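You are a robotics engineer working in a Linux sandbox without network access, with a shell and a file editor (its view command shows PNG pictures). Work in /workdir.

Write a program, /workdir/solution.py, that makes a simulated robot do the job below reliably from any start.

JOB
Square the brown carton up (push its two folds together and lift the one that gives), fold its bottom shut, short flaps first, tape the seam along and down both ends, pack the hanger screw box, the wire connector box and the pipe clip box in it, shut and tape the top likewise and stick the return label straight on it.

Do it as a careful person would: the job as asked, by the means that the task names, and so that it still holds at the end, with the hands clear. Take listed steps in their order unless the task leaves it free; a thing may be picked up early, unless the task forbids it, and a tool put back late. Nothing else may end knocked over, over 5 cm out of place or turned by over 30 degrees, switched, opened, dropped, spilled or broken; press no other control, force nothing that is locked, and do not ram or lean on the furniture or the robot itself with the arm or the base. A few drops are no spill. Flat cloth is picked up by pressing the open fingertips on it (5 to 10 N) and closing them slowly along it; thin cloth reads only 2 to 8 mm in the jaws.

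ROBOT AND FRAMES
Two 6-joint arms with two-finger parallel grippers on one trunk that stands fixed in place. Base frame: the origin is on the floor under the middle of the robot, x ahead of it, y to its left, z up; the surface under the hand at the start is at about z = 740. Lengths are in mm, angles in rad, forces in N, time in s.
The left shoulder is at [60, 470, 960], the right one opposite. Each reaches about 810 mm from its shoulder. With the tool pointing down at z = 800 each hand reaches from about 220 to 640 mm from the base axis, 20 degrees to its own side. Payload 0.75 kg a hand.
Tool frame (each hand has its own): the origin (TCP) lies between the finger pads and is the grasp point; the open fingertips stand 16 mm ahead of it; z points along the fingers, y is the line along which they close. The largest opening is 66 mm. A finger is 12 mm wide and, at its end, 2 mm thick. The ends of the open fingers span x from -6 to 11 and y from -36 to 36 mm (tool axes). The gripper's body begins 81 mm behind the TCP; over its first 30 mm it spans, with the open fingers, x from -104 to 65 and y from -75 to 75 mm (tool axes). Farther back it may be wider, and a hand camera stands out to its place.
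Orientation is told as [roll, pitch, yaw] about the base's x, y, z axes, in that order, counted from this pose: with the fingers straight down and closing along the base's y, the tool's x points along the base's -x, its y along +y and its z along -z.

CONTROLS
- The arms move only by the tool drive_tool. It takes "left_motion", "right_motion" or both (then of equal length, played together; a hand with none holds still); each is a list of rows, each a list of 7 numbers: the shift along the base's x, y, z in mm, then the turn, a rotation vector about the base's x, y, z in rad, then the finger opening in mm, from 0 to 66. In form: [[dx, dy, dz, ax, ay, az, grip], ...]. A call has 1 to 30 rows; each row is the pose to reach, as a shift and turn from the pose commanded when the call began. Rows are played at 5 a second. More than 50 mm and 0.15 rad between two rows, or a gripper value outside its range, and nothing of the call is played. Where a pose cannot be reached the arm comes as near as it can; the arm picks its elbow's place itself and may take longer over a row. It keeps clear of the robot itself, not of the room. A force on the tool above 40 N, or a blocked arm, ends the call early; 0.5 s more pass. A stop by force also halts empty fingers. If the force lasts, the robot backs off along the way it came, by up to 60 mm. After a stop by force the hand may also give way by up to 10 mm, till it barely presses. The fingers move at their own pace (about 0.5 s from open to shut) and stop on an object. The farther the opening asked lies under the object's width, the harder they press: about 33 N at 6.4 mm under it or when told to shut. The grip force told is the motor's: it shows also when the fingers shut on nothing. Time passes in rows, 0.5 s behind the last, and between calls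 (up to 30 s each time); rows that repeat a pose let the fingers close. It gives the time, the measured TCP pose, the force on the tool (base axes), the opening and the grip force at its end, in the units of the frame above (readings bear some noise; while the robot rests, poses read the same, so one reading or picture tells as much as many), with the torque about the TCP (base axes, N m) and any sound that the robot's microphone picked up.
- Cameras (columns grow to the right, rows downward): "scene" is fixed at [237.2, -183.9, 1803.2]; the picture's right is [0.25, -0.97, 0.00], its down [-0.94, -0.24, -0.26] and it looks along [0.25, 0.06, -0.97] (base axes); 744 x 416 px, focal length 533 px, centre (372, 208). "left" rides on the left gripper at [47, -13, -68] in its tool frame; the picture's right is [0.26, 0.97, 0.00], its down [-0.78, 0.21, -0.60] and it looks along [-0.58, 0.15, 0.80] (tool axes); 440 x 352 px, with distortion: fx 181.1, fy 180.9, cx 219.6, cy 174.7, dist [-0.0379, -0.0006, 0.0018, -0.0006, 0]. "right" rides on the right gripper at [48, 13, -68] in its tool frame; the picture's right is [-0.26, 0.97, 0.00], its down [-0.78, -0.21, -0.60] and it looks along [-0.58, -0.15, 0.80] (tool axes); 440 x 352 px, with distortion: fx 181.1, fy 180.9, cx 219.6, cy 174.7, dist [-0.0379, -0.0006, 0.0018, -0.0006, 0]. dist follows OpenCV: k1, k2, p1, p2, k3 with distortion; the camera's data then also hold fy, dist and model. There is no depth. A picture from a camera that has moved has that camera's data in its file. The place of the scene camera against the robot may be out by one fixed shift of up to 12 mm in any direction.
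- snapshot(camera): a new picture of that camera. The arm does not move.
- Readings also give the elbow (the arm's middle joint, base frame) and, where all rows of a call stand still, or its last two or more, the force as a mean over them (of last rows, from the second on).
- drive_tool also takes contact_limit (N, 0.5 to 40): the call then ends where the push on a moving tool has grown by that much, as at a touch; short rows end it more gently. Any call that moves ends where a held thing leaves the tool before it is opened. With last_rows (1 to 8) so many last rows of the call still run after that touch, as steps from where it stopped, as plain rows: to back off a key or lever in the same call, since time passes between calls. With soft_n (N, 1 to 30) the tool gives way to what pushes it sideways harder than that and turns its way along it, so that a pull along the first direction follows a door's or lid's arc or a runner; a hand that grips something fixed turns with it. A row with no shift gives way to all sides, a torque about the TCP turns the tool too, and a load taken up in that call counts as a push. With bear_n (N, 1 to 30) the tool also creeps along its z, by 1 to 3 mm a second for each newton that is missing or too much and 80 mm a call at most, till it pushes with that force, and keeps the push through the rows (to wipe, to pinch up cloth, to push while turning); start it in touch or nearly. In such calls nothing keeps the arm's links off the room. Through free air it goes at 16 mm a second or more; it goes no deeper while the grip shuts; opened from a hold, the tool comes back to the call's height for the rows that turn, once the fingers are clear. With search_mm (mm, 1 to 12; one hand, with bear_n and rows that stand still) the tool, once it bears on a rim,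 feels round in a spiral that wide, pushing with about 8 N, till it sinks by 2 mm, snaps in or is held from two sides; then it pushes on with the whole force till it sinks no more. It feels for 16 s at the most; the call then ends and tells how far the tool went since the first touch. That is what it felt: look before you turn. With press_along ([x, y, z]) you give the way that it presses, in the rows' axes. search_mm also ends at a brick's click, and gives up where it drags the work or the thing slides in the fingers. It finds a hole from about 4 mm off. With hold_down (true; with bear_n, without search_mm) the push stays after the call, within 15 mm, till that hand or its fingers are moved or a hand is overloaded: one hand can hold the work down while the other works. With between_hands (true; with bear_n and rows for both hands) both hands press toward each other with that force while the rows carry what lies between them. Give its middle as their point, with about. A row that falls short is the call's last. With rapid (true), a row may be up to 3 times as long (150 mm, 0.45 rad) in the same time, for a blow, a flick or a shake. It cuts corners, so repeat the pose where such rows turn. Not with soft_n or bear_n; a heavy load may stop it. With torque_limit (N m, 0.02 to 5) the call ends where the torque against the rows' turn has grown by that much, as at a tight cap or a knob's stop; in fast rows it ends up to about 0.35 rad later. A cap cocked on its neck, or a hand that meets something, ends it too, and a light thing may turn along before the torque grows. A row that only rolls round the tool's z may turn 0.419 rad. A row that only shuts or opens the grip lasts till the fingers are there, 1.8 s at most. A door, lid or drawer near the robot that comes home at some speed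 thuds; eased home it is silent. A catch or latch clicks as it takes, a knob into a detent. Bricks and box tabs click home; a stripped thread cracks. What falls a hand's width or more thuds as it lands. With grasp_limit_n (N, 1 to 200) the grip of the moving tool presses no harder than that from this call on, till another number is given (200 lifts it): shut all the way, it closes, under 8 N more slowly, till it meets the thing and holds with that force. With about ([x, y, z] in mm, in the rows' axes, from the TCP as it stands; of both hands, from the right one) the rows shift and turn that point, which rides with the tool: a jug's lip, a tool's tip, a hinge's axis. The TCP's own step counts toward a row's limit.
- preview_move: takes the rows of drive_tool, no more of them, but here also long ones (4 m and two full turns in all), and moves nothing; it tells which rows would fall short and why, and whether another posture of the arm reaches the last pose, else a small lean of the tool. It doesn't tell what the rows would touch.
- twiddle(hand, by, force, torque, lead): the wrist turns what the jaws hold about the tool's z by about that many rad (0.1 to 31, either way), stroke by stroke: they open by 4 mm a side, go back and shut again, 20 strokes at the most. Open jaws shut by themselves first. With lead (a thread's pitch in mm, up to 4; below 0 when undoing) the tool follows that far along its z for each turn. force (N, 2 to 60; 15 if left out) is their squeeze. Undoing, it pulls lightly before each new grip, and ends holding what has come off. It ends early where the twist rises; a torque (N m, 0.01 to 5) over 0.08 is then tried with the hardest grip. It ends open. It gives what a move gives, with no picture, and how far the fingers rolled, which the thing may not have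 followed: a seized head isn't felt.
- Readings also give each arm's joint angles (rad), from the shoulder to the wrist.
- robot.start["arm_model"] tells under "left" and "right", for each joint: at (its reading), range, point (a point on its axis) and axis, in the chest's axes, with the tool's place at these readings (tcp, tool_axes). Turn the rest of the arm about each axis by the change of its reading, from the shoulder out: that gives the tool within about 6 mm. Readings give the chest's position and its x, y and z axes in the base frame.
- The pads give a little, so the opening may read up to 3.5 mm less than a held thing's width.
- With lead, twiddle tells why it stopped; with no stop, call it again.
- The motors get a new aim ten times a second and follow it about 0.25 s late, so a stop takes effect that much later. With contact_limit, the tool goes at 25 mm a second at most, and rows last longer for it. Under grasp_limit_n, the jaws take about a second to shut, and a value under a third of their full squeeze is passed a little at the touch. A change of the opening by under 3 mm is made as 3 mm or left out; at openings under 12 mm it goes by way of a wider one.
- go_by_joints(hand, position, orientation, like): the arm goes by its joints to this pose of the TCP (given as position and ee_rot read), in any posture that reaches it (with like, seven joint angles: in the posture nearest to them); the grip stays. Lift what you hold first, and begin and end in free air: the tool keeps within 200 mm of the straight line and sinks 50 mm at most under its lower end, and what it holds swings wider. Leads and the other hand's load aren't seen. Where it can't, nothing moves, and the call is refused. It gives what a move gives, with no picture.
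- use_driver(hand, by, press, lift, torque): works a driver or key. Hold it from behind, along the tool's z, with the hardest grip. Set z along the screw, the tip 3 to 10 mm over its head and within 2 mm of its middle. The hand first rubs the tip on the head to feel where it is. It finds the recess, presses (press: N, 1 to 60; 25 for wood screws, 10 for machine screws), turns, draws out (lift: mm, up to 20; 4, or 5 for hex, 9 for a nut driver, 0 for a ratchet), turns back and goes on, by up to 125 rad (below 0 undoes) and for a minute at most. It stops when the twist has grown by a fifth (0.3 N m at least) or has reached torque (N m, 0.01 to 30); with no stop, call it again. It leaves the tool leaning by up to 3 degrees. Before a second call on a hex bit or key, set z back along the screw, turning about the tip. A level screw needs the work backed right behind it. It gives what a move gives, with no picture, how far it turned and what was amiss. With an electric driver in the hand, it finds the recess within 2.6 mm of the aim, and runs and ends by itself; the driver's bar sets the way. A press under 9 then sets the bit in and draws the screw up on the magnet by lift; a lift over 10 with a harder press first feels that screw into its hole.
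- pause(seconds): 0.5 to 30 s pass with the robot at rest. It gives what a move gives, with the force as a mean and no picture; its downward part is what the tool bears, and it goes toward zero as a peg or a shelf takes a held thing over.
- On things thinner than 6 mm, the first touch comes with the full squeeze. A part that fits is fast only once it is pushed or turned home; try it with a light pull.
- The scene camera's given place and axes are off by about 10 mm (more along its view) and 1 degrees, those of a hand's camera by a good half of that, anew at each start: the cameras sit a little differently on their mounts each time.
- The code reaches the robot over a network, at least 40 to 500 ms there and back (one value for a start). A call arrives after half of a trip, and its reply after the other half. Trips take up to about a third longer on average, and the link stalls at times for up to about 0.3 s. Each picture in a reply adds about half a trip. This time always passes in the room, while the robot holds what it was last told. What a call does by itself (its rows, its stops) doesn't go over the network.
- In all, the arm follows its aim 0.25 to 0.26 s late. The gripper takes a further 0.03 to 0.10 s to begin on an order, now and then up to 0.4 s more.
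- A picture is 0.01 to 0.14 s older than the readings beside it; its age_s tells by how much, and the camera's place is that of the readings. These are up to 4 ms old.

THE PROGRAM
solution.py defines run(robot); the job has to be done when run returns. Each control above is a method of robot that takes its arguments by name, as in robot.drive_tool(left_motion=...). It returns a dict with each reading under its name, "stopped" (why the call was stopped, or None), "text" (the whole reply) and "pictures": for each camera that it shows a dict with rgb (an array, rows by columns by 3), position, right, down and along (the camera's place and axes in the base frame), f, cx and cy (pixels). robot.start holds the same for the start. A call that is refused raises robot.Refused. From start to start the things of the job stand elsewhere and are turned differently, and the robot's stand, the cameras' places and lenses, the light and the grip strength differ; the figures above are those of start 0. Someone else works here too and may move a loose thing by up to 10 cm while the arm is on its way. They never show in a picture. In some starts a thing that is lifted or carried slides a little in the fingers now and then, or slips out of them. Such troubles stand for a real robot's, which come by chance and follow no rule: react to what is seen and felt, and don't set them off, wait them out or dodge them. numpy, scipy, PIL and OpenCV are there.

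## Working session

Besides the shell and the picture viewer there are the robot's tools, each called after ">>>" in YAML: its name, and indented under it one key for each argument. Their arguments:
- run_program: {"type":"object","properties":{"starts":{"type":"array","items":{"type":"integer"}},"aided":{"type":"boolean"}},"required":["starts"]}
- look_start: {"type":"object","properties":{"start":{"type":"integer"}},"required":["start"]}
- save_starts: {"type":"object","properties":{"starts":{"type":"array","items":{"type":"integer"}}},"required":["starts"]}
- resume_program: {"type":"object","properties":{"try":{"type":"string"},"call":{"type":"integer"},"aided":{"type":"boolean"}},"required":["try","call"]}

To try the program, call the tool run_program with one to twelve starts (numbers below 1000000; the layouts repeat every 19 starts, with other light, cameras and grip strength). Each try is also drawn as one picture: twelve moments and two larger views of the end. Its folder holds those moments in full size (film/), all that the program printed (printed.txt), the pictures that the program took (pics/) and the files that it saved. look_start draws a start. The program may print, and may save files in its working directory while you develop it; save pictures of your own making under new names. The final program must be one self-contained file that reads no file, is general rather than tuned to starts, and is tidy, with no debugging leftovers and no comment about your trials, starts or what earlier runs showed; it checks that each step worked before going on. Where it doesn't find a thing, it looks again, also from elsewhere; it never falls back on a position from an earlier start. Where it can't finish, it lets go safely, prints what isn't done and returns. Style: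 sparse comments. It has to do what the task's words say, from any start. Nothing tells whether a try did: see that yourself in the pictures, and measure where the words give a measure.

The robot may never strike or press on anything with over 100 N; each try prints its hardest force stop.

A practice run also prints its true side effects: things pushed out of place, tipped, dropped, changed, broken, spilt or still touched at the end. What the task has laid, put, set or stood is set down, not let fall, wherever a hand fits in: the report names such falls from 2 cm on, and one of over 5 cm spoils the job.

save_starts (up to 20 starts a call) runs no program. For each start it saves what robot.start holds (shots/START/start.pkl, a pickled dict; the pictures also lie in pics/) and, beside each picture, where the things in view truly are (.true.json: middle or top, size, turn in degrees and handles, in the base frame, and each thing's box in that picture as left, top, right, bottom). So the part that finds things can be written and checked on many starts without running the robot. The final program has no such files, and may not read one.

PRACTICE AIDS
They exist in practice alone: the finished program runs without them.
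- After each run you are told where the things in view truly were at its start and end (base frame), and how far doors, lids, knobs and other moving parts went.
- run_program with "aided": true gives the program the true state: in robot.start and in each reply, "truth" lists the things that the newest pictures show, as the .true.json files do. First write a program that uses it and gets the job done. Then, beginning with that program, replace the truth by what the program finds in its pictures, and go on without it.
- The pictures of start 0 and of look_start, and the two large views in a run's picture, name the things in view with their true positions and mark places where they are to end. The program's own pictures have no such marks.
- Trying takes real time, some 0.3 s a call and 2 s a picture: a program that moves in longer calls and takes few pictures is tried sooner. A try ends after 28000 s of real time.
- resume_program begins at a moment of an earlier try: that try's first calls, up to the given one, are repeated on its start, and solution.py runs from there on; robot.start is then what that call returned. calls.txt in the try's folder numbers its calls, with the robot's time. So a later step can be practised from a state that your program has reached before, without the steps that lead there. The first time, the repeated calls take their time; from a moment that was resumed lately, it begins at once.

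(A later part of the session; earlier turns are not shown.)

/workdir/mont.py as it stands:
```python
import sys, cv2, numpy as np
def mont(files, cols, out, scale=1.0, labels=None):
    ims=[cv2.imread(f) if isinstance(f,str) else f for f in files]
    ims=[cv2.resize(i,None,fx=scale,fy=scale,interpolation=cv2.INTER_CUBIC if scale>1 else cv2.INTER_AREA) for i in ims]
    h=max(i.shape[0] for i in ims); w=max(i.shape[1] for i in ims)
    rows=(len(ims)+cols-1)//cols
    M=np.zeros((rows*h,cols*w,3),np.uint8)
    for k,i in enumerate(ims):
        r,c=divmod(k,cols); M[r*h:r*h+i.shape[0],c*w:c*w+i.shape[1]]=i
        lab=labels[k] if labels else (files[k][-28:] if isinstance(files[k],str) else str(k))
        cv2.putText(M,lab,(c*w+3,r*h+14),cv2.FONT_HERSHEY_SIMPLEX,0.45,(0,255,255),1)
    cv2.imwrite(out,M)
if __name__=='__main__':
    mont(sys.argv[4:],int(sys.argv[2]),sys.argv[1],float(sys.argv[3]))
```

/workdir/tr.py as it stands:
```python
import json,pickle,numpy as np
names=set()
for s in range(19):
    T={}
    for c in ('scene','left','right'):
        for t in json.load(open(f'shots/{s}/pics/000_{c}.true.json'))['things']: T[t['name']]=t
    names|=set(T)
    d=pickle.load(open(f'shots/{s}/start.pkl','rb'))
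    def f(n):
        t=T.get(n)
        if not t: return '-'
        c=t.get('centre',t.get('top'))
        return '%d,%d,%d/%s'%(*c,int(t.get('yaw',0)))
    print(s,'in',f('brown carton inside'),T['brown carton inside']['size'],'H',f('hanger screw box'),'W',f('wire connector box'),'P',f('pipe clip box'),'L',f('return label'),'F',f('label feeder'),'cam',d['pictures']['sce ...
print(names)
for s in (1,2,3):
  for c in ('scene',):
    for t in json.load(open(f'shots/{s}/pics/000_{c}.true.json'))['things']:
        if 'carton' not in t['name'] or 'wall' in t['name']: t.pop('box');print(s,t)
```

View /workdir/v/a.png

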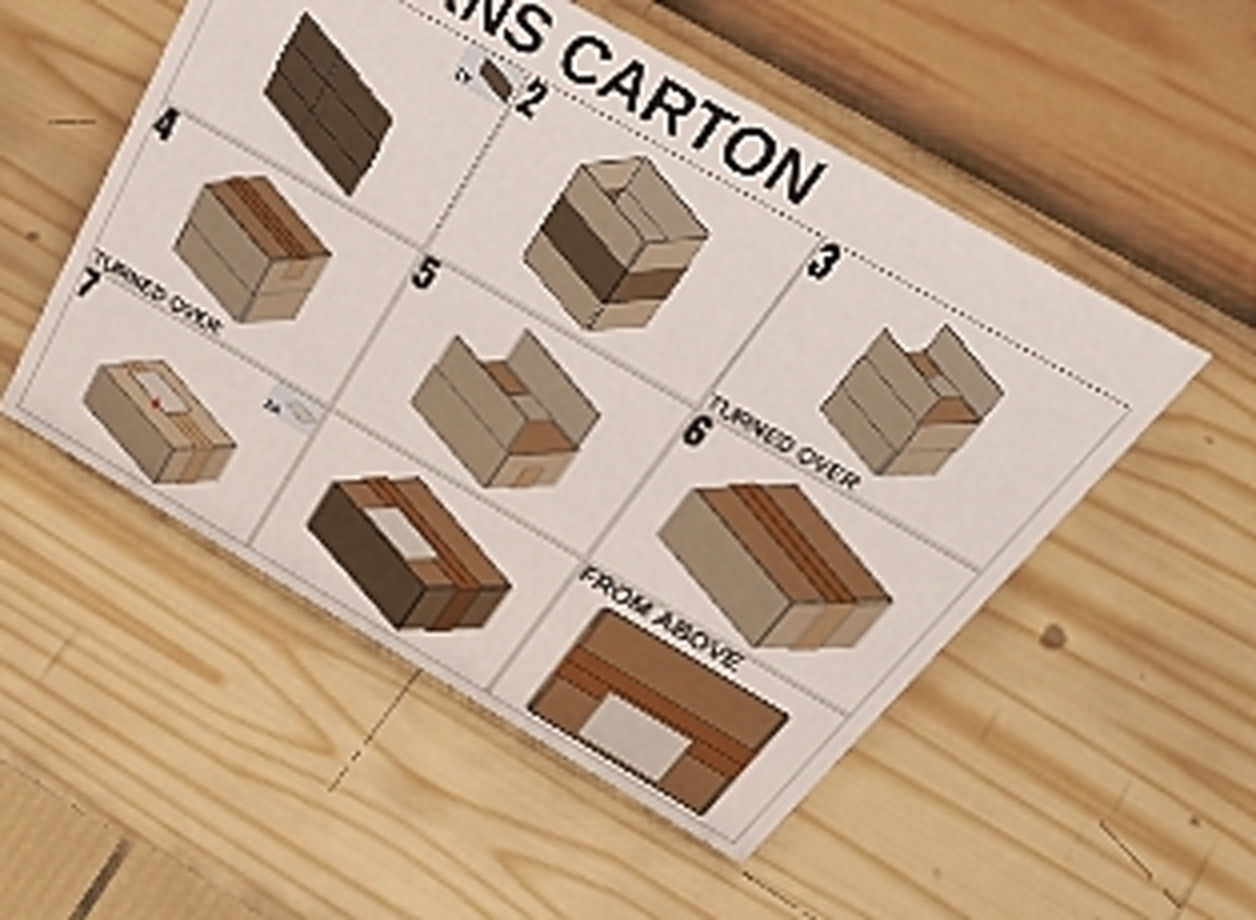

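```bash
cd /workdir; cat > solution.py <<'E'
import numpy as np, os, sys, json
from scipy.spatial.transform import Rotation as Rot
R0=np.diag([-1.,1,-1])
def pose(r,h): return np.array(r[h+'_position']), Rot.from_euler('xyz',r[h+'_ee_rot']).as_matrix()@R0
def run(robot):
    print(os.getcwd(), os.listdir('.'), os.path.exists('/workdir/tr.py'), [a for a in dir(robot) if a[0]!='_'])
    r=robot.start
    print(json.dumps(r['truth']))
    def go(h,p,e,g=66):
        nonlocal r
        p0,Ra=pose(r,h); Rb=Rot.from_euler('xyz',e).as_matrix()@R0
        d=np.array(p)-p0; a=Rot.from_matrix(Rb@Ra.T).as_rotvec()
        n=int(max(np.linalg.norm(d)/40,np.linalg.norm(a)/.13))+1
        r=robot.drive_tool(**{h+'_motion':[[*(d*k/n),*(a*k/n),g] for k in range(1,n+1)]})
        print('GOAL',p,e); print({k:v for k,v in r.items() if k not in('pictures','truth','text')}, list(r.get('pictures',{})))
    go('left',[300,350,1050],[0,0,0])
    print(r['text'])
    go('right',[600,-380,900],[0,-0.5,0])
    s=robot.snapshot(camera='right'); print(s['text'], s.keys())
    go('right',[450,-700,900],[0,0,0])
    s=robot.snapshot(camera='right')
    go('right',[560,-720,840],[0,0.2,0])
    s=robot.snapshot(camera='right')
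    go('right',[560,-720,950],[0,0.2,0])
    go('right',[570,-630,830],[0,0,-1.5])
    s=robot.snapshot(camera='right')
    s=robot.snapshot(camera='scene')
    print(json.dumps(s['truth']))
    print(robot.preview_move(right_motion=[[400,0,0,0,0,0,66]]))
E
```

```text
(no output)
```

>>> run_program:
  starts: [0]
  aided: true

```text
start 0: the program ran to its end; ended at 19 s after 12 calls; force stops 0; side effects: none; picture: runs/002_start0/film.png
truly, at the start (base frame, mm): hanger screw box middle [381.0, 138.0, 760.0], turned -74.0 degrees; brown carton inside top [468.0, -283.0, 828.0], turned -90.0 degrees; wire connector box middle [427.0, -35.0, 760.0], turned -73.0 degrees; pipe clip box middle [330.0, -58.0, 758.0], turned -64.0 degrees; return label middle [630.0, -71.0, 815.0], turned -107.0 degrees; brown carton front bottom flap middle [419.0, -283.0, 742.0], turned to 0.0 degrees (shut 90.0, open 0.0); brown carton left bottom flap middle [423.0, -248.0, 749.0], turned to 0.0 degrees (shut 90.0, open 0.0); brown carton left wall middle [513.0, -248.0, 749.0], turned to 2.0 degrees (shut 90.0, open 0.0); brown carton back bottom flap middle [419.0, -453.0, 752.0], turned to 0.0 degrees (shut 90.0, open 0.0); brown carton back wall middle [513.0, -453.0, 752.0], turned to 178.0 degrees (shut 90.0, open 0.0); brown carton left top flap middle [603.0, -248.0, 749.0], turned to 0.0 degrees (shut 90.0, open 0.0); brown carton front top flap middle [607.0, -283.0, 742.0], turned to 0.0 degrees (shut 90.0, open 0.0); brown carton back top flap middle [606.0, -453.0, 752.0], turned to 0.0 degrees (shut 90.0, open 0.0); label feeder middle [655.0, -78.0, 777.0], turned -107.0 degrees
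truly, at the end (base frame, mm): hanger screw box middle [381.0, 138.0, 760.0], turned -74.0 degrees; brown carton inside top [468.0, -283.0, 828.0], turned -90.0 degrees; wire connector box middle [427.0, -35.0, 760.0], turned -73.0 degrees; pipe clip box middle [330.0, -58.0, 758.0], turned -64.0 degrees; return label middle [630.0, -71.0, 815.0], turned -107.0 degrees; red tape gun middle [528.0, -695.0, 769.0], turned 9.0 degrees; brown carton right top flap middle [603.0, -488.0, 745.0], turned to -0.0 degrees (shut 90.0, open 0.0); brown carton right wall middle [513.0, -488.0, 745.0], turned to 2.0 degrees (shut 90.0, open 0.0); brown carton back top flap middle [606.0, -453.0, 752.0], turned to 0.0 degrees (shut 90.0, open 0.0); brown carton back wall middle [513.0, -453.0, 752.0], turned to 178.0 degrees (shut 90.0, open 0.0); brown carton right bottom flap middle [423.0, -488.0, 745.0], turned to -0.0 degrees (shut 90.0, open 0.0); brown carton back bottom flap middle [419.0, -453.0, 752.0], turned to 0.0 degrees (shut 90.0, open 0.0); brown carton front top flap middle [607.0, -283.0, 742.0], turned to 0.0 degrees (shut 90.0, open 0.0); brown carton front bottom flap middle [419.0, -283.0, 742.0], turned to 0.0 degrees (shut 90.0, open 0.0); brown carton left top flap middle [603.0, -248.0, 749.0], turned to 0.0 degrees (shut 90.0, open 0.0); brown carton left wall middle [513.0, -248.0, 749.0], turned to 2.0 degrees (shut 90.0, open 0.0)
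truly, parts that move: brown carton front bottom flap turns from 90 (shut) to 0 (open) degrees: 0 at the start, 0 to 0 on the way, 0 at the end; brown carton left bottom flap turns from 90 (shut) to 0 (open) degrees: 0 at the start, 0 to 0 on the way, 0 at the end; brown carton left wall turns from 90 (shut) to 0 (open) degrees: 2 at the start, 2 to 2 on the way, 2 at the end; brown carton back bottom flap turns from 90 (shut) to 0 (open) degrees: 0 at the start, 0 to 0 on the way, 0 at the end; brown carton back wall turns from 90 (shut) to 0 (open) degrees: 178 at the start, 178 to 178 on the way, 178 at the end; brown carton left top flap turns from 90 (shut) to 0 (open) degrees: 0 at the start, 0 to 0 on the way, 0 at the end; brown carton front top flap turns from 90 (shut) to 0 (open) degrees: 0 at the start, 0 to 0 on the way, 0 at the end; brown carton back top flap turns from 90 (shut) to 0 (open) degrees: 0 at the start, 0 to 0 on the way, 0 at the end
]}, {'name': 'return label', 'centre': [630.0, -71.0, 815.0], 'size': [76.0, 114.0, 0.0], 'yaw': -107.0, 'tilt': 0, 'foot_top_z': [814.0, 816.0]}, {'name': 'red tape gun', 'centre': [528.0, -695.0, 769.0], 'size': [307.0, 125.0, 58.0], 'yaw': 9.0, 'tilt': 0, 'foot_top_z': [740.0, 798.0], 'handles': [[438.0, -727.0, 769.0]]}, {'name': 'brown carton right top flap', 'centre': [603.0, -488.0, 745.0], 'handles': [[637.0, -488.0, 745.0]], 'moves': 'turns', 'axis': [0.0, -1.0, 0.03], 'pivot': [559.0, -488.0, 745.0], 'now': -0.0, 'shut_open': [90.0, 0.0]}, {'name': 'brown carton right wall', 'centre': [513.0, -488.0, 745.0], 'moves': 'turns', 'axis': [-1.0, 0.0, 0.0], 'pivot': [513.0, -403.0, 743.0], 'now': 2.0, 'shut_open': [90.0, 0.0]}, {'name': 'brown carton back top flap', 'centre': [606.0, -453.0, 752.0], 'handles':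 [[641.0, -453.0, 752.0]], 'moves': 'turns', 'axis': [0.0, 1.0, 0.0], 'pivot': [563.0, -453.0, 752.0], 'now': 0.0, 'shut_open': [90.0, 0.0]}, {'name': 'brown carton back wall', 'centre': [513.0, -453.0, 752.0], 'moves': 'turns', 'axis': [-1.0, 0.0, 0.0], 'pivot': [512.0, -573.0, 750.0], 'now': 178.0, 'shut_open': [90.0, 0.0]}, {'name': 'brown carton right bottom flap', 'centre': [423.0, -488.0, 745.0], 'handles': [[388.0, -461.0, 744.0]], 'moves': 'turns', 'axis': [0.0, 1.0, -0.03], 'pivot': [466.0, -488.0, 745.0], 'now': -0.0, 'shut_open': [90.0, 0.0]}, {'name': 'brown carton back bottom flap', 'centre': [419.0, -453.0, 752.0], 'handles': [[384.0, -492.0, 752.0]], 'moves': 'turns', 'axis': [0.0, -1.0, 0.0], 'pivot': [462.0, -453.0, 752.0], 'now': 0.0, 'shut_open': [90.0, 0.0]}, {'name': 'brown carton front top flap', 'centre': [607.0, -283.0, 742.0], 'handles': [[642.0, -283.0, 742.0]], 'moves': 'turns', 'axis': [0.0, -1.0, 0.0], 'pivot': [564.0, -283.0, 742.0], 'now': 0.0, 'shut_open': [90.0, 0.0]}, {'name': 'brown carton front bottom flap', 'centre': [419.0, -283.0, 742.0], 'handles': [[384.0, -244.0, 742.0]], 'moves': 'turns', 'axis': [0.0, 1.0, 0.0], 'pivot': [462.0, -283.0, 742.0], 'now': 0.0, 'shut_open': [90.0, 0.0]}, {'name': 'brown carton left top flap', 'centre': [603.0, -248.0, 749.0], 'handles': [[638.0, -248.0, 749.0]], 'moves': 'turns', 'axis': [0.0, 1.0, -0.03], 'pivot': [560.0, -248.0, 749.0], 'now': 0.0, 'shut_open': [90.0, 0.0]}, {'name': 'brown carton left wall', 'centre': [513.0, -248.0, 749.0], 'moves': 'turns', 'axis': [-1.0, 0.0, 0.0], 'pivot': [513.0, -333.0, 750.0], 'now': 2.0, 'shut_open': [90.0, 0.0]}], 'pictures': {}}
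```

```bash
cd /workdir; ls -R runs/002_start0 | head -60; cat runs/002_start0/calls.txt; cut -c1-900 runs/002_start0/printed.txt
```

```text
runs/002_start0:
calls.txt
film
film.png
pics
printed.txt
solution.py

runs/002_start0/film:
00_0s.png
01_0s.png
02_5s.png
03_5s.png
04_11s.png
05_11s.png
06_17s.png
07_17s.png
08_18s.png
09_18s.png
10_19s.png
11_19s.png

runs/002_start0/pics:
000_left.json
000_left.png
000_right.json
000_right.png
000_scene.json
000_scene.png
003_right.json
003_right.png
006_right.json
006_right.png
009_right.json
009_right.png
013_right.json
013_right.png
014_scene.json
014_scene.png
1 2.7 s drive_tool
2 4.8 s drive_tool
3 5.3 s snapshot
4 8.3 s drive_tool
5 8.9 s snapshot
6 11.0 s drive_tool
7 11.4 s snapshot
8 13.0 s drive_tool
9 16.5 s drive_tool
10 17.0 s snapshot
11 17.7 s snapshot
12 18.4 s preview_move
/workdir/runs/002_start0 ['.link', 'solution.py', 'printed.txt', 'pics'] True ['Refused', 'start']
[{"name": "hanger screw box", "centre": [381.0, 138.0, 760.0], "size": [105.0, 55.0, 40.0], "yaw": -74.0, "tilt": 0, "foot_top_z": [740.0, 780.0]}, {"name": "brown carton inside", "top": [468.0, -283.0, 828.0], "size": [228.0, 158.0], "yaw": -90.0}, {"name": "wire connector box", "centre": [427.0, -35.0, 760.0], "size": [85.0, 52.0, 40.0], "yaw": -73.0, "tilt": 0, "foot_top_z": [740.0, 780.0]}, {"name": "pipe clip box", "centre": [330.0, -58.0, 758.0], "size": [80.0, 50.0, 36.0], "yaw": -64.0, "tilt": 0, "foot_top_z": [740.0, 776.0]}, {"name": "return label", "centre": [630.0, -71.0, 815.0], "size": [76.0, 114.0, 0.0], "yaw": -107.0, "tilt": 0, "foot_top_z": [814.0, 816.0]}, {"name": "brown carton front bottom flap", "centre": [419.0, -283.0, 742.0], "handles": [[384.0, -244.0, 742.0]], "moves": "turns", "axis": [0.0, 1.0, 0.0], "pivot": [462.0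, -283.0, 742.0], "now": 0.0, "shut_open": [
GOAL [300, 350, 1050] [0, 0, 0]
{'stopped': None, 'clock': 2.7, 'left_position': [300.4, 350.4, 1056.7], 'left_ee_rot': [-0.009, 0.003, 0.0], 'left_ft_force': [6.9, -3.5, 4.4], 'left_ft_torque': [0.18, 0.14, -0.01], 'left_opening': 66.0, 'left_gripper_force': 0.0, 'left_joint angles': [0.454, -0.298, 0.0, 1.895, 0.01, 1.545, 0.452], 'left_elbow': [32.0, 484.0, 1264.0], 'right_position': [446.2, -332.1, 1023.8], 'right_ee_rot': [-0.003, 0.014, 0.003], 'right_ft_force': [-1.2, -0.5, -1.1], 'right_ft_torque': [0.1, -0.12, 0.0], 'right_opening': 66.0, 'right_gripper_force': 0.0, 'right_joint angles': [0.342, 0.185, 0.0, 1.454, 0.002, 1.517, 0.339], 'right_elbow': [167.0, -431.8, 1244.1], "left joints allow a turn about the tool's z of": [3.491, -2.618], 'chest position': [0.0, 0.1, 960.0], 'chest axes': [[1.0, 0.0, 0.0], [0.0, 1.0, 0.0], [0.0, 0.0, 1.0]]} []
clock: 2.7
left_position: [300.4, 350.4, 1056.7]
left_ee_rot: [-0.009, 0.003, 0.0]
left_ft_force: [6.9, -3.5, 4.4]
left_ft_torque: [0.18, 0.14, -0.01]
left_opening: 66.0
left_gripper_force: 0.0
left_joint angles: [0.454, -0.298, 0.0, 1.895, 0.01, 1.545, 0.452]
left_elbow: [32.0, 484.0, 1264.0]
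right_position: [446.2, -332.1, 1023.8]
right_ee_rot: [-0.003, 0.014, 0.003]
right_ft_force: [-1.2, -0.5, -1.1]
right_ft_torque: [0.1, -0.12, 0.0]
right_opening: 66.0
right_gripper_force: 0.0
right_joint angles: [0.342, 0.185, 0.0, 1.454, 0.002, 1.517, 0.339]
right_elbow: [167.0, -431.8, 1244.1]
left joints allow a turn about the tool's z of: [3.491, -2.618]
chest position: [0.0, 0.1, 960.0]
chest axes: [[1.0, 0.0, 0.0], [0.0, 1.0, 0.0], [0.0, 0.0, 1.0]]
GOAL [600, -380, 900] [0, -0.5, 0]
{'stopped': None, 'clock': 4.8, 'left_position': [299.6, 350.9, 1055.7], 'left_ee_rot': [-0.009, 0.007, -0.002], 'left_ft_force': [6.3, -4.5, 3.2], 'left_ft_torque': [0.2, 0.15, 0.0], 'left_opening': 66.0, 'left_gripper_force': 0.0, 'left_joint angles': [0.454, -0.3, 0.0, 1.901, 0.01, 1.545, 0.45], 'left_elbow': [30.8, 483.9, 1264.1], 'right_position': [595.9, -381.1, 903.6], 'right_ee_rot': [0.009, -0.499, -0.004], 'right_ft_force': [-2.0, -1.0, 2.8], 'right_ft_torque': [0.04, 0.14, -0.04], 'right_opening': 66.0, 'right_gripper_force': 0.1, 'right_joint angles': [0.195, 0.428, 0.0, 1.588, -0.145, 0.639, 0.291], 'right_elbow': [235.1, -435.0, 1208.1], "right joints allow a turn about the tool's z of": [2.793, -3.316], 'chest position': [0.0, 0.1, 960.0], 'chest axes': [[1.0, 0.0, 0.0], [0.0, 1.0, 0.0], [0.0, 0.0, 1.0]]} []
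taken dict_keys(['stopped', 'text', 'taken', 'truth', 'pictures'])
GOAL [450, -700, 900] [0, 0, 0]
{'stopped': None, 'clock': 8.3, 'left_position': [299.4, 351.0, 1055.5], 'left_ee_rot': [-0.009, 0.007, -0.002], 'left_ft_force': [5.5, -4.1, 3.6], 'left_ft_torque': [0.16, 0.15, 0.02], 'left_opening': 66.0, 'left_gripper_force': 0.1, 'left_joint angles': [0.454, -0.302, 0.0, 1.902, 0.01, 1.543, 0.45], 'left_elbow': [30.8, 483.9, 1264.1], 'right_position': [449.6, -698.2, 897.4], 'right_ee_rot': [0.012, -0.009, -0.005], 'right_ft_force': [-8.6, 5.2, -0.6], 'right_ft_torque': [-0.08, -0.15, -0.01], 'right_opening': 66.0, 'right_gripper_force': 0.2, 'right_joint angles': [-0.536, 0.41, 0.0, 1.553, 0.016, 1.178, -0.538], 'right_elbow': [209.9, -559.1, 1211.1], "right joints allow a turn about the tool's z of": [3.491, -2.443], 'chest position': [0.0, 0.1, 960.0], 'chest axes': [[1.0, 0.0, 0.0], [0.0, 1.0, 0.0], [0.0, 0.0, 1.0]]} []
GOAL [560, -720, 840] [0, 0.2, 0]
{'stopped': None, 'clock': 11.0, 'left_position': [299.2, 351.1, 1055.4], 'left_ee_rot': [-0.009, 0.007, -0.002], 'left_ft_force': [5.6, -2.2, 1.1], 'left_ft_torque': [0.15, 0.13, 0.0], 'left_opening': 66.0, 'left_gripper_force': 0.1, 'left_joint angles': [0.454, -0.302, 0.0, 1.904, 0.012, 1.543, 0.45], 'left_elbow': [30.8, 483.9, 1264.1], 'right_position': [563.4, -719.5, 835.7], 'right_ee_rot': [0.009, 0.215, 0.009], 'right_ft_force': [-10.4, 4.1, 1.9], 'right_ft_torque': [0.09, -0.1, -0.01], 'right_opening': 66.0, 'right_gripper_force': 0.2, 'right_joint angles': [-0.431, 1.203, 0.0, 0.307, -0.087, 1.831, -0.454], 'right_elbow': [333.9, -596.0, 1011.8], "right joints allow a turn about the tool's z of": [3.491, -2.618], 'chest position': [0.0, 0.1, 960.0], 'chest axes': [[1.0, 0.0, 0.0], [0.0, 1.0, 0.0], [0.0, 0.0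, 1.0]]} []
GOAL [560, -720, 950] [0, 0.2, 0]
{'stopped': None, 'clock': 13.0, 'left_position': [299.1, 351.2, 1055.3], 'left_ee_rot': [-0.009, 0.007, -0.002], 'left_ft_force': [4.6, -2.7, 2.6], 'left_ft_torque': [0.1, 0.1, 0.02], 'left_opening': 66.0, 'left_gripper_force': 0.1, 'left_joint angles': [0.454, -0.304, 0.0, 1.904, 0.012, 1.543, 0.45], 'left_elbow': [30.8, 483.9, 1264.1], 'right_position': [560.3, -719.3, 873.9], 'right_ee_rot': [-0.004, 0.208, 0.002], 'right_ft_force': [-3.7, 1.8, 1.4], 'right_ft_torque': [-0.05, -0.27, 0.07], 'right_opening': 66.0, 'right_gripper_force': 0.1, 'right_joint angles': [-0.431, 1.173, 0.0, 0.236, -0.096, 1.92, -0.457], 'right_elbow': [332.0, -595.0, 1021.1], 'right hand out of reach, approached as far as the arm can': 'row 2 (row 2: the arm is stretched; short by 39.0 mm and 0.0 rad)', "right joints allow a turn about the tool's z of": [3.491, -2.443], 'chest position': [0.0, 0.1, 960.0], '
GOAL [570, -630, 830] [0, 0, -1.5]
{'stopped': None, 'clock': 16.5, 'left_position': [298.7, 351.3, 1055.4], 'left_ee_rot': [-0.01, 0.005, -0.002], 'left_ft_force': [3.8, -2.0, 1.9], 'left_ft_torque': [0.12, 0.07, 0.0], 'left_opening': 66.0, 'left_gripper_force': 0.0, 'left_joint angles': [0.452, -0.304, 0.0, 1.904, 0.012, 1.543, 0.45], 'left_elbow': [30.0, 484.1, 1264.0], 'right_position': [567.1, -630.5, 818.9], 'right_ee_rot': [-0.049, -0.004, -1.496], 'right_ft_force': [15.8, -5.1, -3.1], 'right_ft_torque': [0.12, 0.2, -0.02], 'right_opening': 66.0, 'right_gripper_force': 0.1, 'right_joint angles': [-0.298, 0.815, 0.0, 1.11, -0.023, 1.262, 1.203], 'right_elbow': [308.1, -546.2, 1122.2], "right joints allow a turn about the tool's z of": [1.745, -4.189], 'chest position': [0.0, 0.1, 960.0], 'chest axes': [[1.0, 0.0, 0.0], [0.0, 1.0, 0.0],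 [0.0, 0.0, 1.0]]} []
[{"name": "hanger screw box", "centre": [381.0, 138.0, 760.0], "size": [105.0, 55.0, 40.0], "yaw": -74.0, "tilt": 0, "foot_top_z": [740.0, 780.0]}, {"name": "brown carton inside", "top": [468.0, -283.0, 828.0], "size": [228.0, 158.0], "yaw": -90.0}, {"name": "wire connector box", "centre": [427.0, -35.0, 760.0], "size": [85.0, 52.0, 40.0], "yaw": -73.0, "tilt": 0, "foot_top_z": [740.0, 780.0]}, {"name": "pipe clip box", "centre": [330.0, -58.0, 758.0], "size": [80.0, 50.0, 36.0], "yaw": -64.0, "tilt": 0, "foot_top_z": [740.0, 776.0]}, {"name": "return label", "centre": [630.0, -71.0, 815.0], "size": [76.0, 114.0, 0.0], "yaw": -107.0, "tilt": 0, "foot_top_z": [814.0, 816.0]}, {"name": "red tape gun", "centre": [528.0, -695.0, 769.0], "size": [307.0, 125.0, 58.0], "yaw": 9.0, "tilt": 0, "foot_top_z": [740.0, 798.0], "handles": [[438.0, -727.0, 769.0]]}, {"name": "brown carton right top fla
{'stopped': None, 'text': 'right hand would fall short: row 1 (row 1: joint 2 at its end (1 is at the shoulder); short by 333.0 mm and 0.0 rad; no clear posture reaches the last pose from here)', 'right hand would fall short': 'row 1 (row 1: joint 2 at its end (1 is at the shoulder); short by 333.0 mm and 0.0 rad; no clear posture reaches the last pose from here)', 'truth': [{'name': 'hanger screw box', 'centre': [381.0, 138.0, 760.0], 'size': [105.0, 55.0, 40.0], 'yaw': -74.0, 'tilt': 0, 'foot_top_z': [740.0, 780.0]}, {'name': 'brown carton inside', 'top': [468.0, -283.0, 828.0], 'size': [228.0, 158.0], 'yaw': -90.0}, {'name': 'wire connector box', 'centre': [427.0, -35.0, 760.0], 'size': [85.0, 52.0, 40.0], 'yaw': -73.0, 'tilt': 0, 'foot_top_z': [740.0, 780.0]}, {'name': 'pipe clip box', 'centre': [330.0, -58.0, 758.0], 'size': [80.0, 50.0, 36.0], 'yaw': -64.0, 'tilt':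 0, 'foot_top_z':
```

View /workdir/runs/002_start0/film.png

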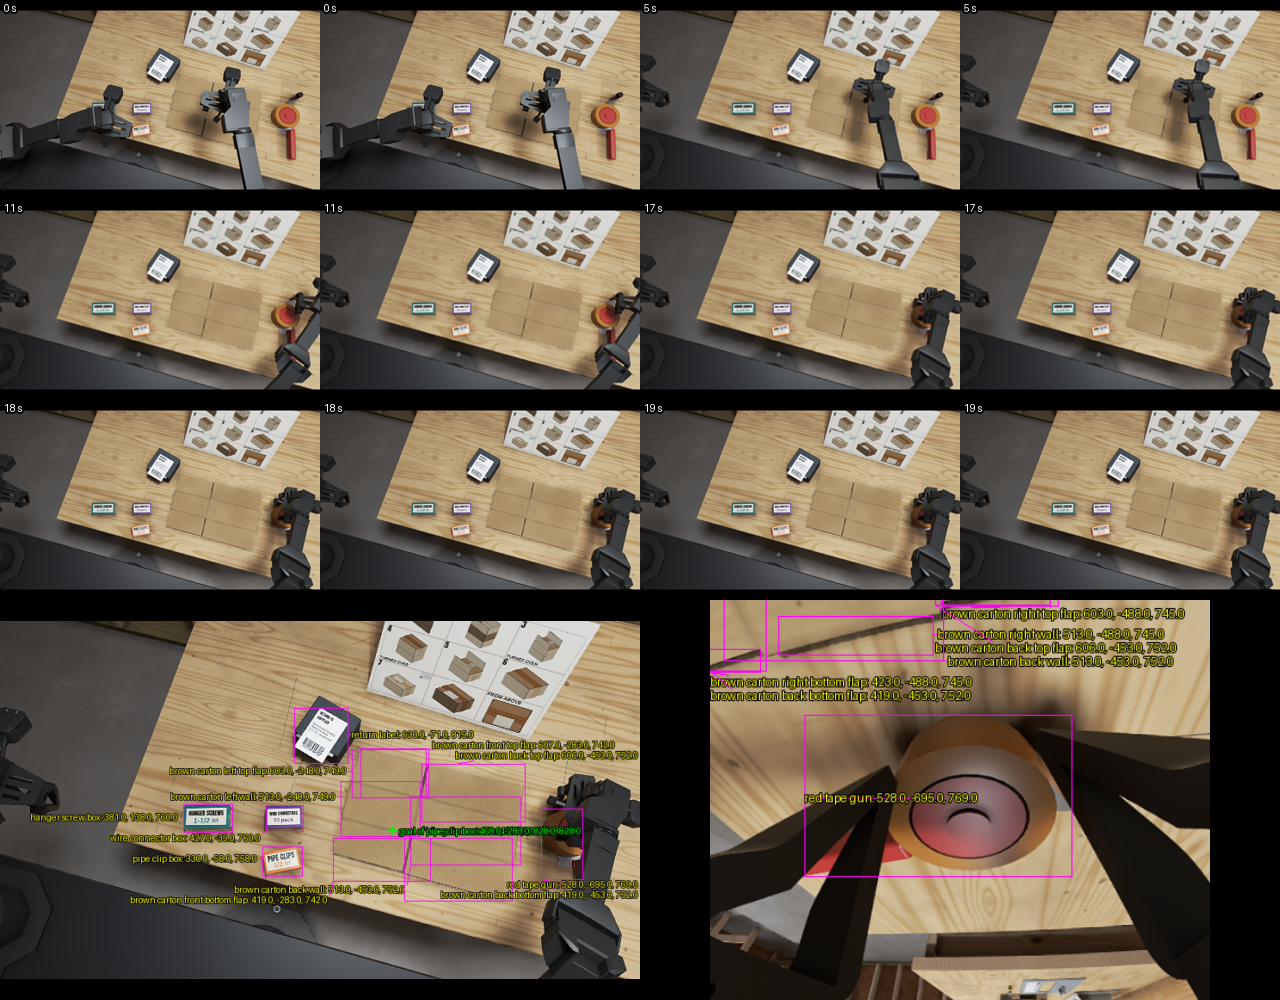

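```bash
cd /workdir; python3 - <<'E'
import cv2
from mont import mont
P='runs/002_start0/pics/'
ims=[cv2.imread(P+f)[::-1,::-1].copy() for f in ('003_right.png','006_right.png','009_right.png','013_right.png')]
mont(ims,2,'v/a.png',1.8)
E
```

```text
(no output)
```

View /workdir/v/a.png

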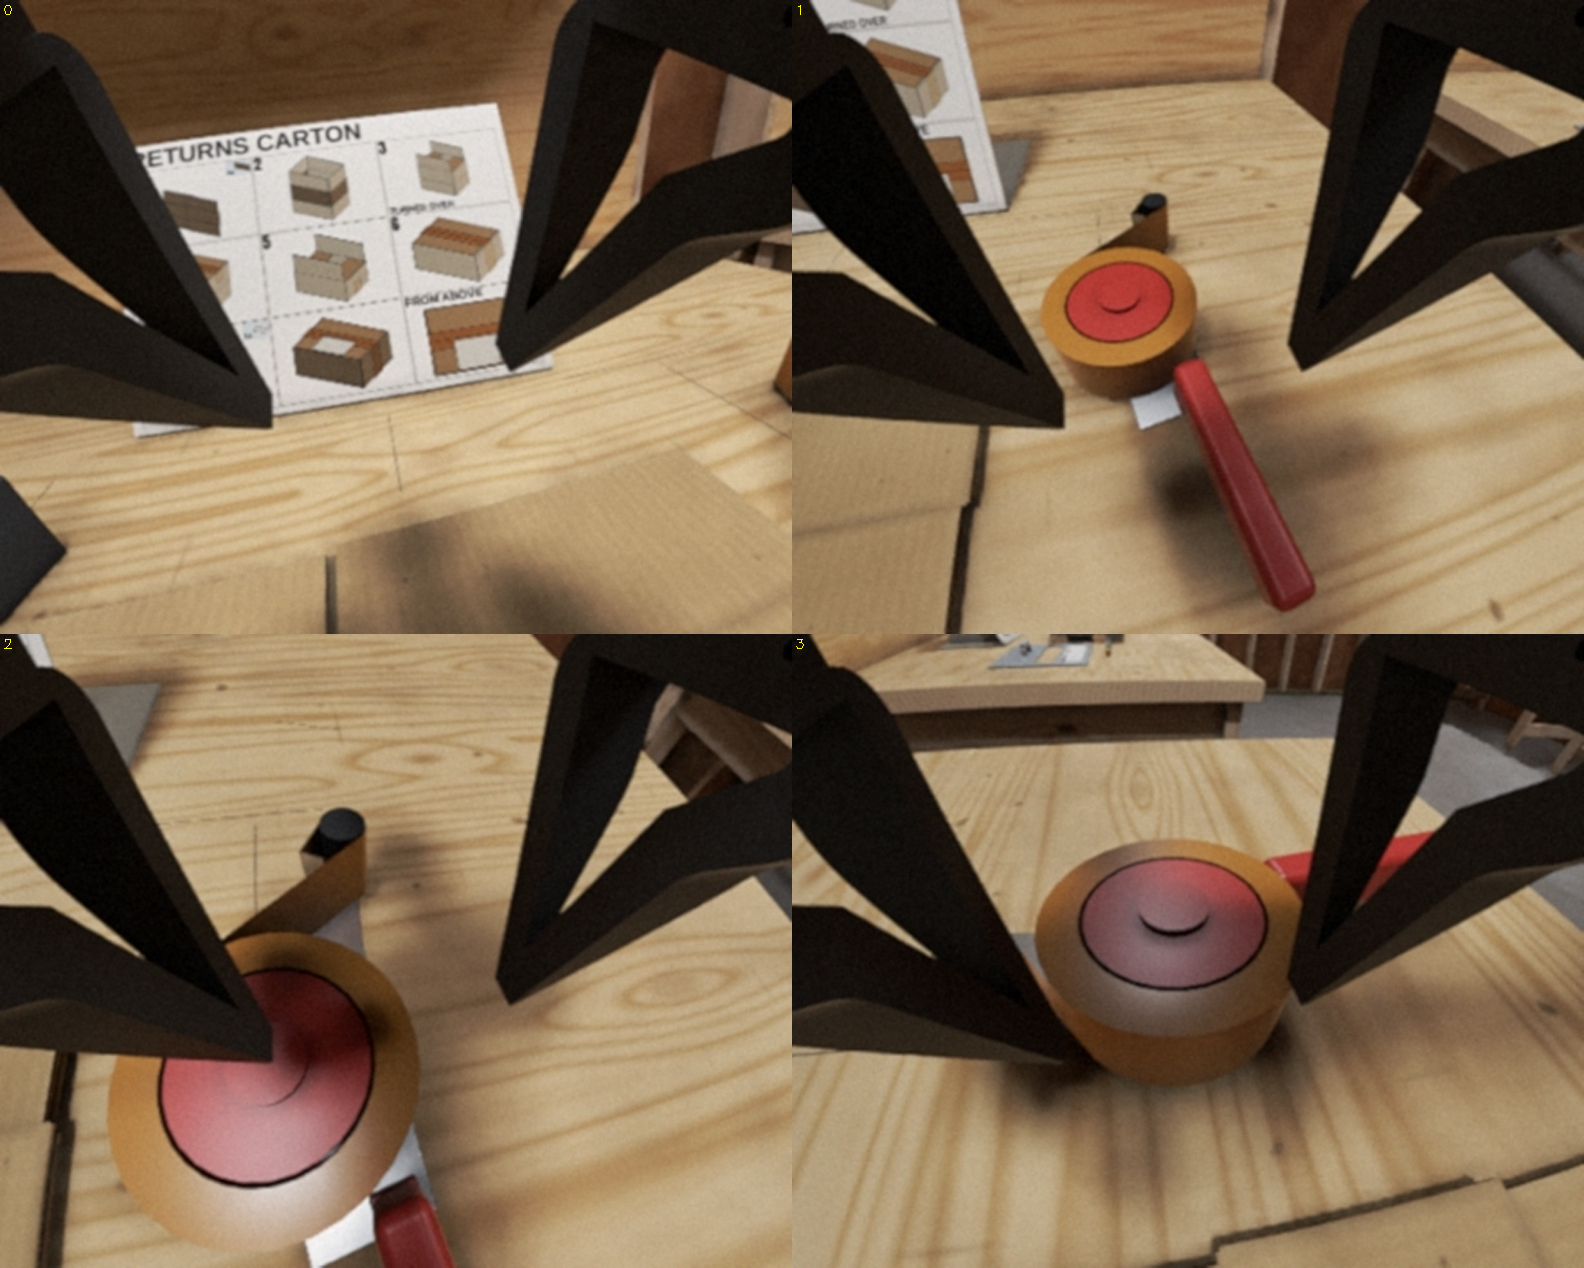

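```bash
cd /workdir; cat > lib.py <<'E'
import numpy as np, json, pickle, cv2, os
from scipy.spatial.transform import Rotation as Rot
np.set_printoptions(precision=2, suppress=True, linewidth=200)
R0=np.diag([-1.,1,-1]); HANDS=('left','right')
V=lambda *a: np.array(a,float)
X,Y,Z=np.eye(3)
def unit(v): v=np.asarray(v,float); return v/np.linalg.norm(v)
def rv(a): return Rot.from_rotvec(np.array(a,float)).as_matrix()
def rlog(R): return Rot.from_matrix(R).as_rotvec()
def rpy(r,p,y): return Rot.from_euler('xyz',[r,p,y]).as_matrix()@R0
def erot(R): return Rot.from_matrix(R@R0).as_euler('xyz')
def frame(z,x=None,y=None):
    z=unit(z)
    if y is None:
        x=unit(x-z*np.dot(x,z)); y=np.cross(z,x)
    else:
        y=unit(y-z*np.dot(y,z)); x=np.cross(y,z)
    return np.stack([x,y,z],1)
def hd(a): return V(np.cos(a),np.sin(a),0)
LIM=np.array([[-3.054,3.054],[-1.815,1.2217],[.035,3.1067],[-3.054,3.054],[-1.8326,2.199],[-3.054,3.054]])
LU=np.hypot(300,60); AU=np.arctan2(60,300)
MIR=np.diag([1.,-1,1])
def ik(h,p,R,flip=False):
    if h=='left': p=MIR@p; R=MIR@R@MIR
    w=p-199.7*R[:,2]-V(60,-470,960)
    q1=np.arctan2(w[1],w[0]); r=np.hypot(w[0],w[1]); d=np.hypot(r,w[2])
    if d>LU+300-.01: return None
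    a=np.arctan2(r,w[2])
    u=a-np.arccos((d*d+LU*LU-9e4)/(2*d*LU)); f=a+np.arccos((d*d+9e4-LU*LU)/(600*d))
    q2=u-AU; q3=f-q2
    M=(rv(Z*q1)@rv(Y*f)).T@R
    q5=np.arccos(np.clip(M[2,2],-1,1)); q4=np.arctan2(M[1,2],M[0,2]); q6=np.arctan2(M[2,1],-M[2,0])
    q=V(q1,q2,q3,q4,q5,q6)
    if flip: q[3]-=np.pi*np.sign(q4); q[4]=-q5; q[5]-=np.pi*np.sign(q6)
    return q
def margin(h,p,R):
    q=ik(h,p,R)
    return -9 if q is None else float(np.min(np.minimum(q-LIM[:,0],LIM[:,1]-q)))
class Bot:
    def __init__(s,robot):
        s.robot=robot; s.r=robot.start; s.f=open('log.txt','a'); s.truth={}; s.n=0
        s.take(s.r)
        s.cmd={h:s.pose(h) for h in HANDS}; s.grip={h:66. if s.r[h+'_gripper_force']<3 and s.r[h+'_opening']>60 else (0. if s.r[h+'_gripper_force']>3 else s.r[h+'_opening']) for h in HANDS}
    def log(s,*a): print(*a,file=s.f,flush=True)
    def take(s,r):
        if 'left_position' in r: s.r=r
        if 'truth' in r:
            for t in r['truth']: s.truth[t['name'].replace('brown carton ','')]=t
            s.seen=[t['name'].replace('brown carton ','') for t in r['truth']]
        return r
    def pose(s,h): return np.array(s.r[h+'_position']), rpy(*s.r[h+'_ee_rot'])
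    def force(s,h): return np.array(s.r[h+'_ft_force'])
    def q(s,h): return np.array(s.r[h+'_joint angles'])[[0,1,3,4,5,6]]
    KN=('clock','stopped','text','pictures','truth','chest position','chest axes')
    def show(s,tag,hands):
        r=s.r
        for h in hands:
            p,R=s.pose(h)
            s.log(f"#{s.n} {tag} {h[0].upper()} p",p.round().astype(int),'e',np.array(r[h+'_ee_rot']),'lag',(s.cmd[h][0]-p).round().astype(int),'F',s.force(h).round().astype(int),'g',r[h+'_opening'],round(r[h+'_gripper_force']))
        ex={k:v for k,v in r.items() if k not in s.KN and not k.startswith(('left_','right_')) and 'joints allow' not in k}
        if r['stopped'] or ex: s.log('   !!',r['stopped'],ex)
    def snap(s,c):
        s.n+=1
        r=s.take(s.robot.snapshot(camera=c)); return r['pictures'][c]
    def pause(s,t=.5):
        s.n+=1; s.take(s.robot.pause(seconds=t))
    def play(s,paths,tag='',**kw):
        n=max(len(v) for v in paths.values())
        paths={h:list(v)+[v[-1]]*(n-len(v)) for h,v in paths.items()}
        for i in range(0,n,30):
            args={}
            for h,v in paths.items():
                p0,Ra=s.cmd[h]
                args[h+'_motion']=[[float(x) for x in (*(p-p0),*rlog(R@Ra.T),g)] for p,R,g in v[i:i+30]]
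            s.n+=1
            r=s.take(s.robot.drive_tool(**args,**kw))
            bad=r['stopped'] or any('out of reach' in k for k in r)
            for h,v in paths.items():
                p,R,g=v[i:i+30][-1]
                s.cmd[h]=s.pose(h) if bad or 'bear_n' in kw or 'soft_n' in kw else (p,R)
                s.grip[h]=g
            if bad or i+30>=n: s.show(tag,paths)
            if bad: return False
        return True
    def go(s,left=None,right=None,v=40,w=.13,tag='',hold=0,**kw):
        ways={h:(x if isinstance(x,list) else [x]) for h,x in (('left',left),('right',right)) if x is not None}
        m=max(len(x) for x in ways.values())
        cur={h:(*s.cmd[h],s.grip[h]) for h in ways}; out={h:[] for h in ways}
        for k in range(m):
            nxt={}
            for h,x in ways.items():
                t=list(x[k]) if k<len(x) else [None]*3
                t+=[None]*(3-len(t)); nxt[h]=tuple(c if a is None else a for a,c in zip(t,cur[h]))
            n=max(1,*[int(np.ceil(max(np.linalg.norm(nxt[h][0]-cur[h][0])/v,np.linalg.norm(rlog(nxt[h][1]@cur[h][1].T))/w))) for h in ways])
            for h in ways:
                a=rlog(nxt[h][1]@cur[h][1].T)
                out[h]+=[(cur[h][0]+(nxt[h][0]-cur[h][0])*j/n,rv(a*j/n)@cur[h][1],nxt[h][2]) for j in range(1,n+1)]
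            cur=nxt
        for h in out: out[h]+=[out[h][-1]]*hold
        return s.play(out,tag,**kw)
    def mv(s,h,p=None,R=None,g=None,**kw): return s.go(**{h:(None if p is None else np.array(p,float),R,g)},**kw)
    def by(s,h,d,**kw): return s.mv(h,s.cmd[h][0]+np.array(d,float),**kw)
    def jump(s,h,p,R,like=None):
        s.n+=1
        kw={} if like is None else dict(like=[float(x) for x in np.insert(like,2,0)])
        s.take(s.robot.go_by_joints(hand=h,position=[float(x) for x in p],orientation=[float(x) for x in erot(R)],**kw))
        s.cmd[h]=(np.array(p,float),R); s.show('jump',[h])
    def save(s): pickle.dump((s.cmd,s.grip,s.truth,s.n),open(f'state{s.n}.pkl','wb'))
    def load(s,run,n):
        s.cmd,s.grip,s.truth,s.n=pickle.load(open(f'/workdir/runs/{run}/state{n}.pkl','rb'))
    def angles(s,tag=''):
        s.log('   ang',tag,' '.join(f"{''.join(w[0] for w in k.split()[:-1])}{'W' if 'wall' in k else ''}={s.truth[k]['now']:.0f}" for k in sorted(s.seen) if 'now' in s.truth[k]))
E
cat > solution.py <<'E'
import sys; sys.path.insert(0,'/workdir')
from exp import run
E
python3 - <<'E'
from lib import *
print(ik('right',V(567.1, -630.5, 818.9),rpy(-0.049, -0.004, -1.496)),[-0.298, 0.815, 1.11, -0.023, 1.262, 1.203])
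print(ik('right',V(595.9, -381.1, 903.6),rpy(0.009, -0.499, -0.004)),[0.195, 0.428, 1.588, -0.145, 0.639, 0.291])
print(ik('left',V(288.9, 0.8, 1062.6),rpy(0.005, 0.002, -0.005)),[1.117, 0.78,  0.339, 0.0, 2.028, 1.112])
print(ik('left',V(300.4, 350.4, 1056.7),rpy(-0.009, 0.003, 0.0)),[0.454, -0.298, 1.895, 0.01, 1.545, 0.452])
E
cat > exp.py <<'E'
from lib import *
def run(robot):
    b=Bot(robot)
    b.mv('left',[300,350,1050],rpy(0,0,0))
    b.mv('right',[590,-700,900],rpy(0,-.2,0))
    b.mv('right',[660,-690,815],rpy(0,-.3,0)); b.snap('right')
    b.mv('right',[660,-690,860],rpy(0,-.3,0))
    b.mv('right',[620,-600,860],rpy(0,-.4,-.8))
    b.mv('right',[660,-640,800],rpy(0,-.4,-.8)); b.snap('right')
    b.mv('right',[620,-600,880],rpy(0,-.2,-.8))
    b.mv('right',[620,-570,880],rpy(0,-.2,-1.7))
    b.mv('right',[640,-610,790],rpy(0,-.2,-1.7)); b.snap('right')
    b.mv('right',[600,-600,880],rpy(0,0,-1.7))
    b.mv('right',[450,-600,830],rpy(0,-.3,-1.2)); b.snap('right')
    b.mv('right',[450,-600,900],rpy(0,0,0))
    b.mv('right',[330,-580,790],rpy(0,0,0),0)
    b.pause(1); b.show('p',['right'])
    b.by('right',[0,0,-70],contact_limit=5,v=5)
    b.pause(1); b.show('p',['right'])
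    b.by('right',[0,0,30])
    b.by('right',[0,0,-30])
    b.by('right',[0,0,-10])
    b.by('right',[0,0,-10])
    b.by('right',[0,0,-10])
    b.by('right',[0,0,60])
    b.by('right',[0,0,0],bear_n=8,hold=14)
    b.by('right',[0,0,30])
E
```

```text
[-0.3   0.81  1.11 -0.02  1.26  1.21] [-0.298, 0.815, 1.11, -0.023, 1.262, 1.203]
[ 0.2   0.43  1.59 -0.15  0.64  0.29] [0.195, 0.428, 1.588, -0.145, 0.639, 0.291]
[ 1.12  0.77  0.35 -0.    2.02  1.11] [1.117, 0.78, 0.339, 0.0, 2.028, 1.112]
[ 0.45 -0.3   1.9   0.01  1.54  0.45] [0.454, -0.298, 1.895, 0.01, 1.545, 0.452]
```

>>> run_program:
  starts: [0]

```text
start 0: the program ran to its end; ended at 51 s after 28 calls; force stops 2, the hardest at 45 N; side effects: none; picture: runs/003_start0/film.png
truly, at the start (base frame, mm): hanger screw box middle [381.0, 138.0, 760.0], turned -74.0 degrees; brown carton inside top [468.0, -283.0, 828.0], turned -90.0 degrees; wire connector box middle [427.0, -35.0, 760.0], turned -73.0 degrees; pipe clip box middle [330.0, -58.0, 758.0], turned -64.0 degrees; return label middle [630.0, -71.0, 815.0], turned -107.0 degrees; brown carton front bottom flap middle [419.0, -283.0, 742.0], turned to 0.0 degrees (shut 90.0, open 0.0); brown carton left bottom flap middle [423.0, -248.0, 749.0], turned to 0.0 degrees (shut 90.0, open 0.0); brown carton left wall middle [513.0, -248.0, 749.0], turned to 2.0 degrees (shut 90.0, open 0.0); brown carton back bottom flap middle [419.0, -453.0, 752.0], turned to 0.0 degrees (shut 90.0, open 0.0); brown carton back wall middle [513.0, -453.0, 752.0], turned to 178.0 degrees (shut 90.0, open 0.0); brown carton left top flap middle [603.0, -248.0, 749.0], turned to 0.0 degrees (shut 90.0, open 0.0); brown carton front top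 flap middle [607.0, -283.0, 742.0], turned to 0.0 degrees (shut 90.0, open 0.0); brown carton back top flap middle [606.0, -453.0, 752.0], turned to 0.0 degrees (shut 90.0, open 0.0); label feeder middle [655.0, -78.0, 777.0], turned -107.0 degrees
truly, at the end (base frame, mm): hanger screw box middle [381.0, 138.0, 760.0], turned -74.0 degrees; brown carton inside top [468.0, -283.0, 828.0], turned -90.0 degrees; wire connector box middle [427.0, -35.0, 760.0], turned -73.0 degrees; pipe clip box middle [330.0, -58.0, 758.0], turned -64.0 degrees; return label middle [630.0, -71.0, 815.0], turned -107.0 degrees; brown carton right bottom flap middle [423.0, -488.0, 745.0], turned to -0.0 degrees (shut 90.0, open 0.0); brown carton back bottom flap middle [419.0, -453.0, 752.0], turned to 0.0 degrees (shut 90.0, open 0.0); brown carton back wall middle [513.0, -453.0, 752.0], turned to 178.0 degrees (shut 90.0, open 0.0); red tape gun middle [528.0, -695.0, 769.0], turned 9.0 degrees; brown carton back top flap middle [606.0, -453.0, 752.0], turned to 0.0 degrees (shut 90.0, open 0.0); brown carton front bottom flap middle [419.0, -283.0, 742.0], turned to 0.0 degrees (shut 90.0, open 0.0); brown carton left bottom flap middle [423.0, -248.0, 749.0], turned to 0.0 degrees (shut 90.0, open 0.0); brown carton left wall middle [513.0, -248.0, 749.0], turned to 2.0 degrees (shut 90.0, open 0.0); brown carton front top flap middle [607.0, -283.0, 742.0], turned to 0.0 degrees (shut 90.0, open 0.0); brown carton left top flap middle [603.0, -248.0, 749.0], turned to 0.0 degrees (shut 90.0, open 0.0)
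truly, parts that move: brown carton front bottom flap turns from 90 (shut) to 0 (open) degrees: 0 at the start, 0 to 0 on the way, 0 at the end; brown carton left bottom flap turns from 90 (shut) to 0 (open) degrees: 0 at the start, 0 to 0 on the way, 0 at the end; brown carton left wall turns from 90 (shut) to 0 (open) degrees: 2 at the start, 2 to 2 on the way, 2 at the end; brown carton back bottom flap turns from 90 (shut) to 0 (open) degrees: 0 at the start, 0 to 0 on the way, 0 at the end; brown carton back wall turns from 90 (shut) to 0 (open) degrees: 178 at the start, 178 to 178 on the way, 178 at the end; brown carton left top flap turns from 90 (shut) to 0 (open) degrees: 0 at the start, 0 to 0 on the way, 0 at the end; brown carton front top flap turns from 90 (shut) to 0 (open) degrees: 0 at the start, 0 to 0 on the way, 0 at the end; brown carton back top flap turns from 90 (shut) to 0 (open) degrees: 0 at the start, 0 to 0 on the way, 0 at the end
```

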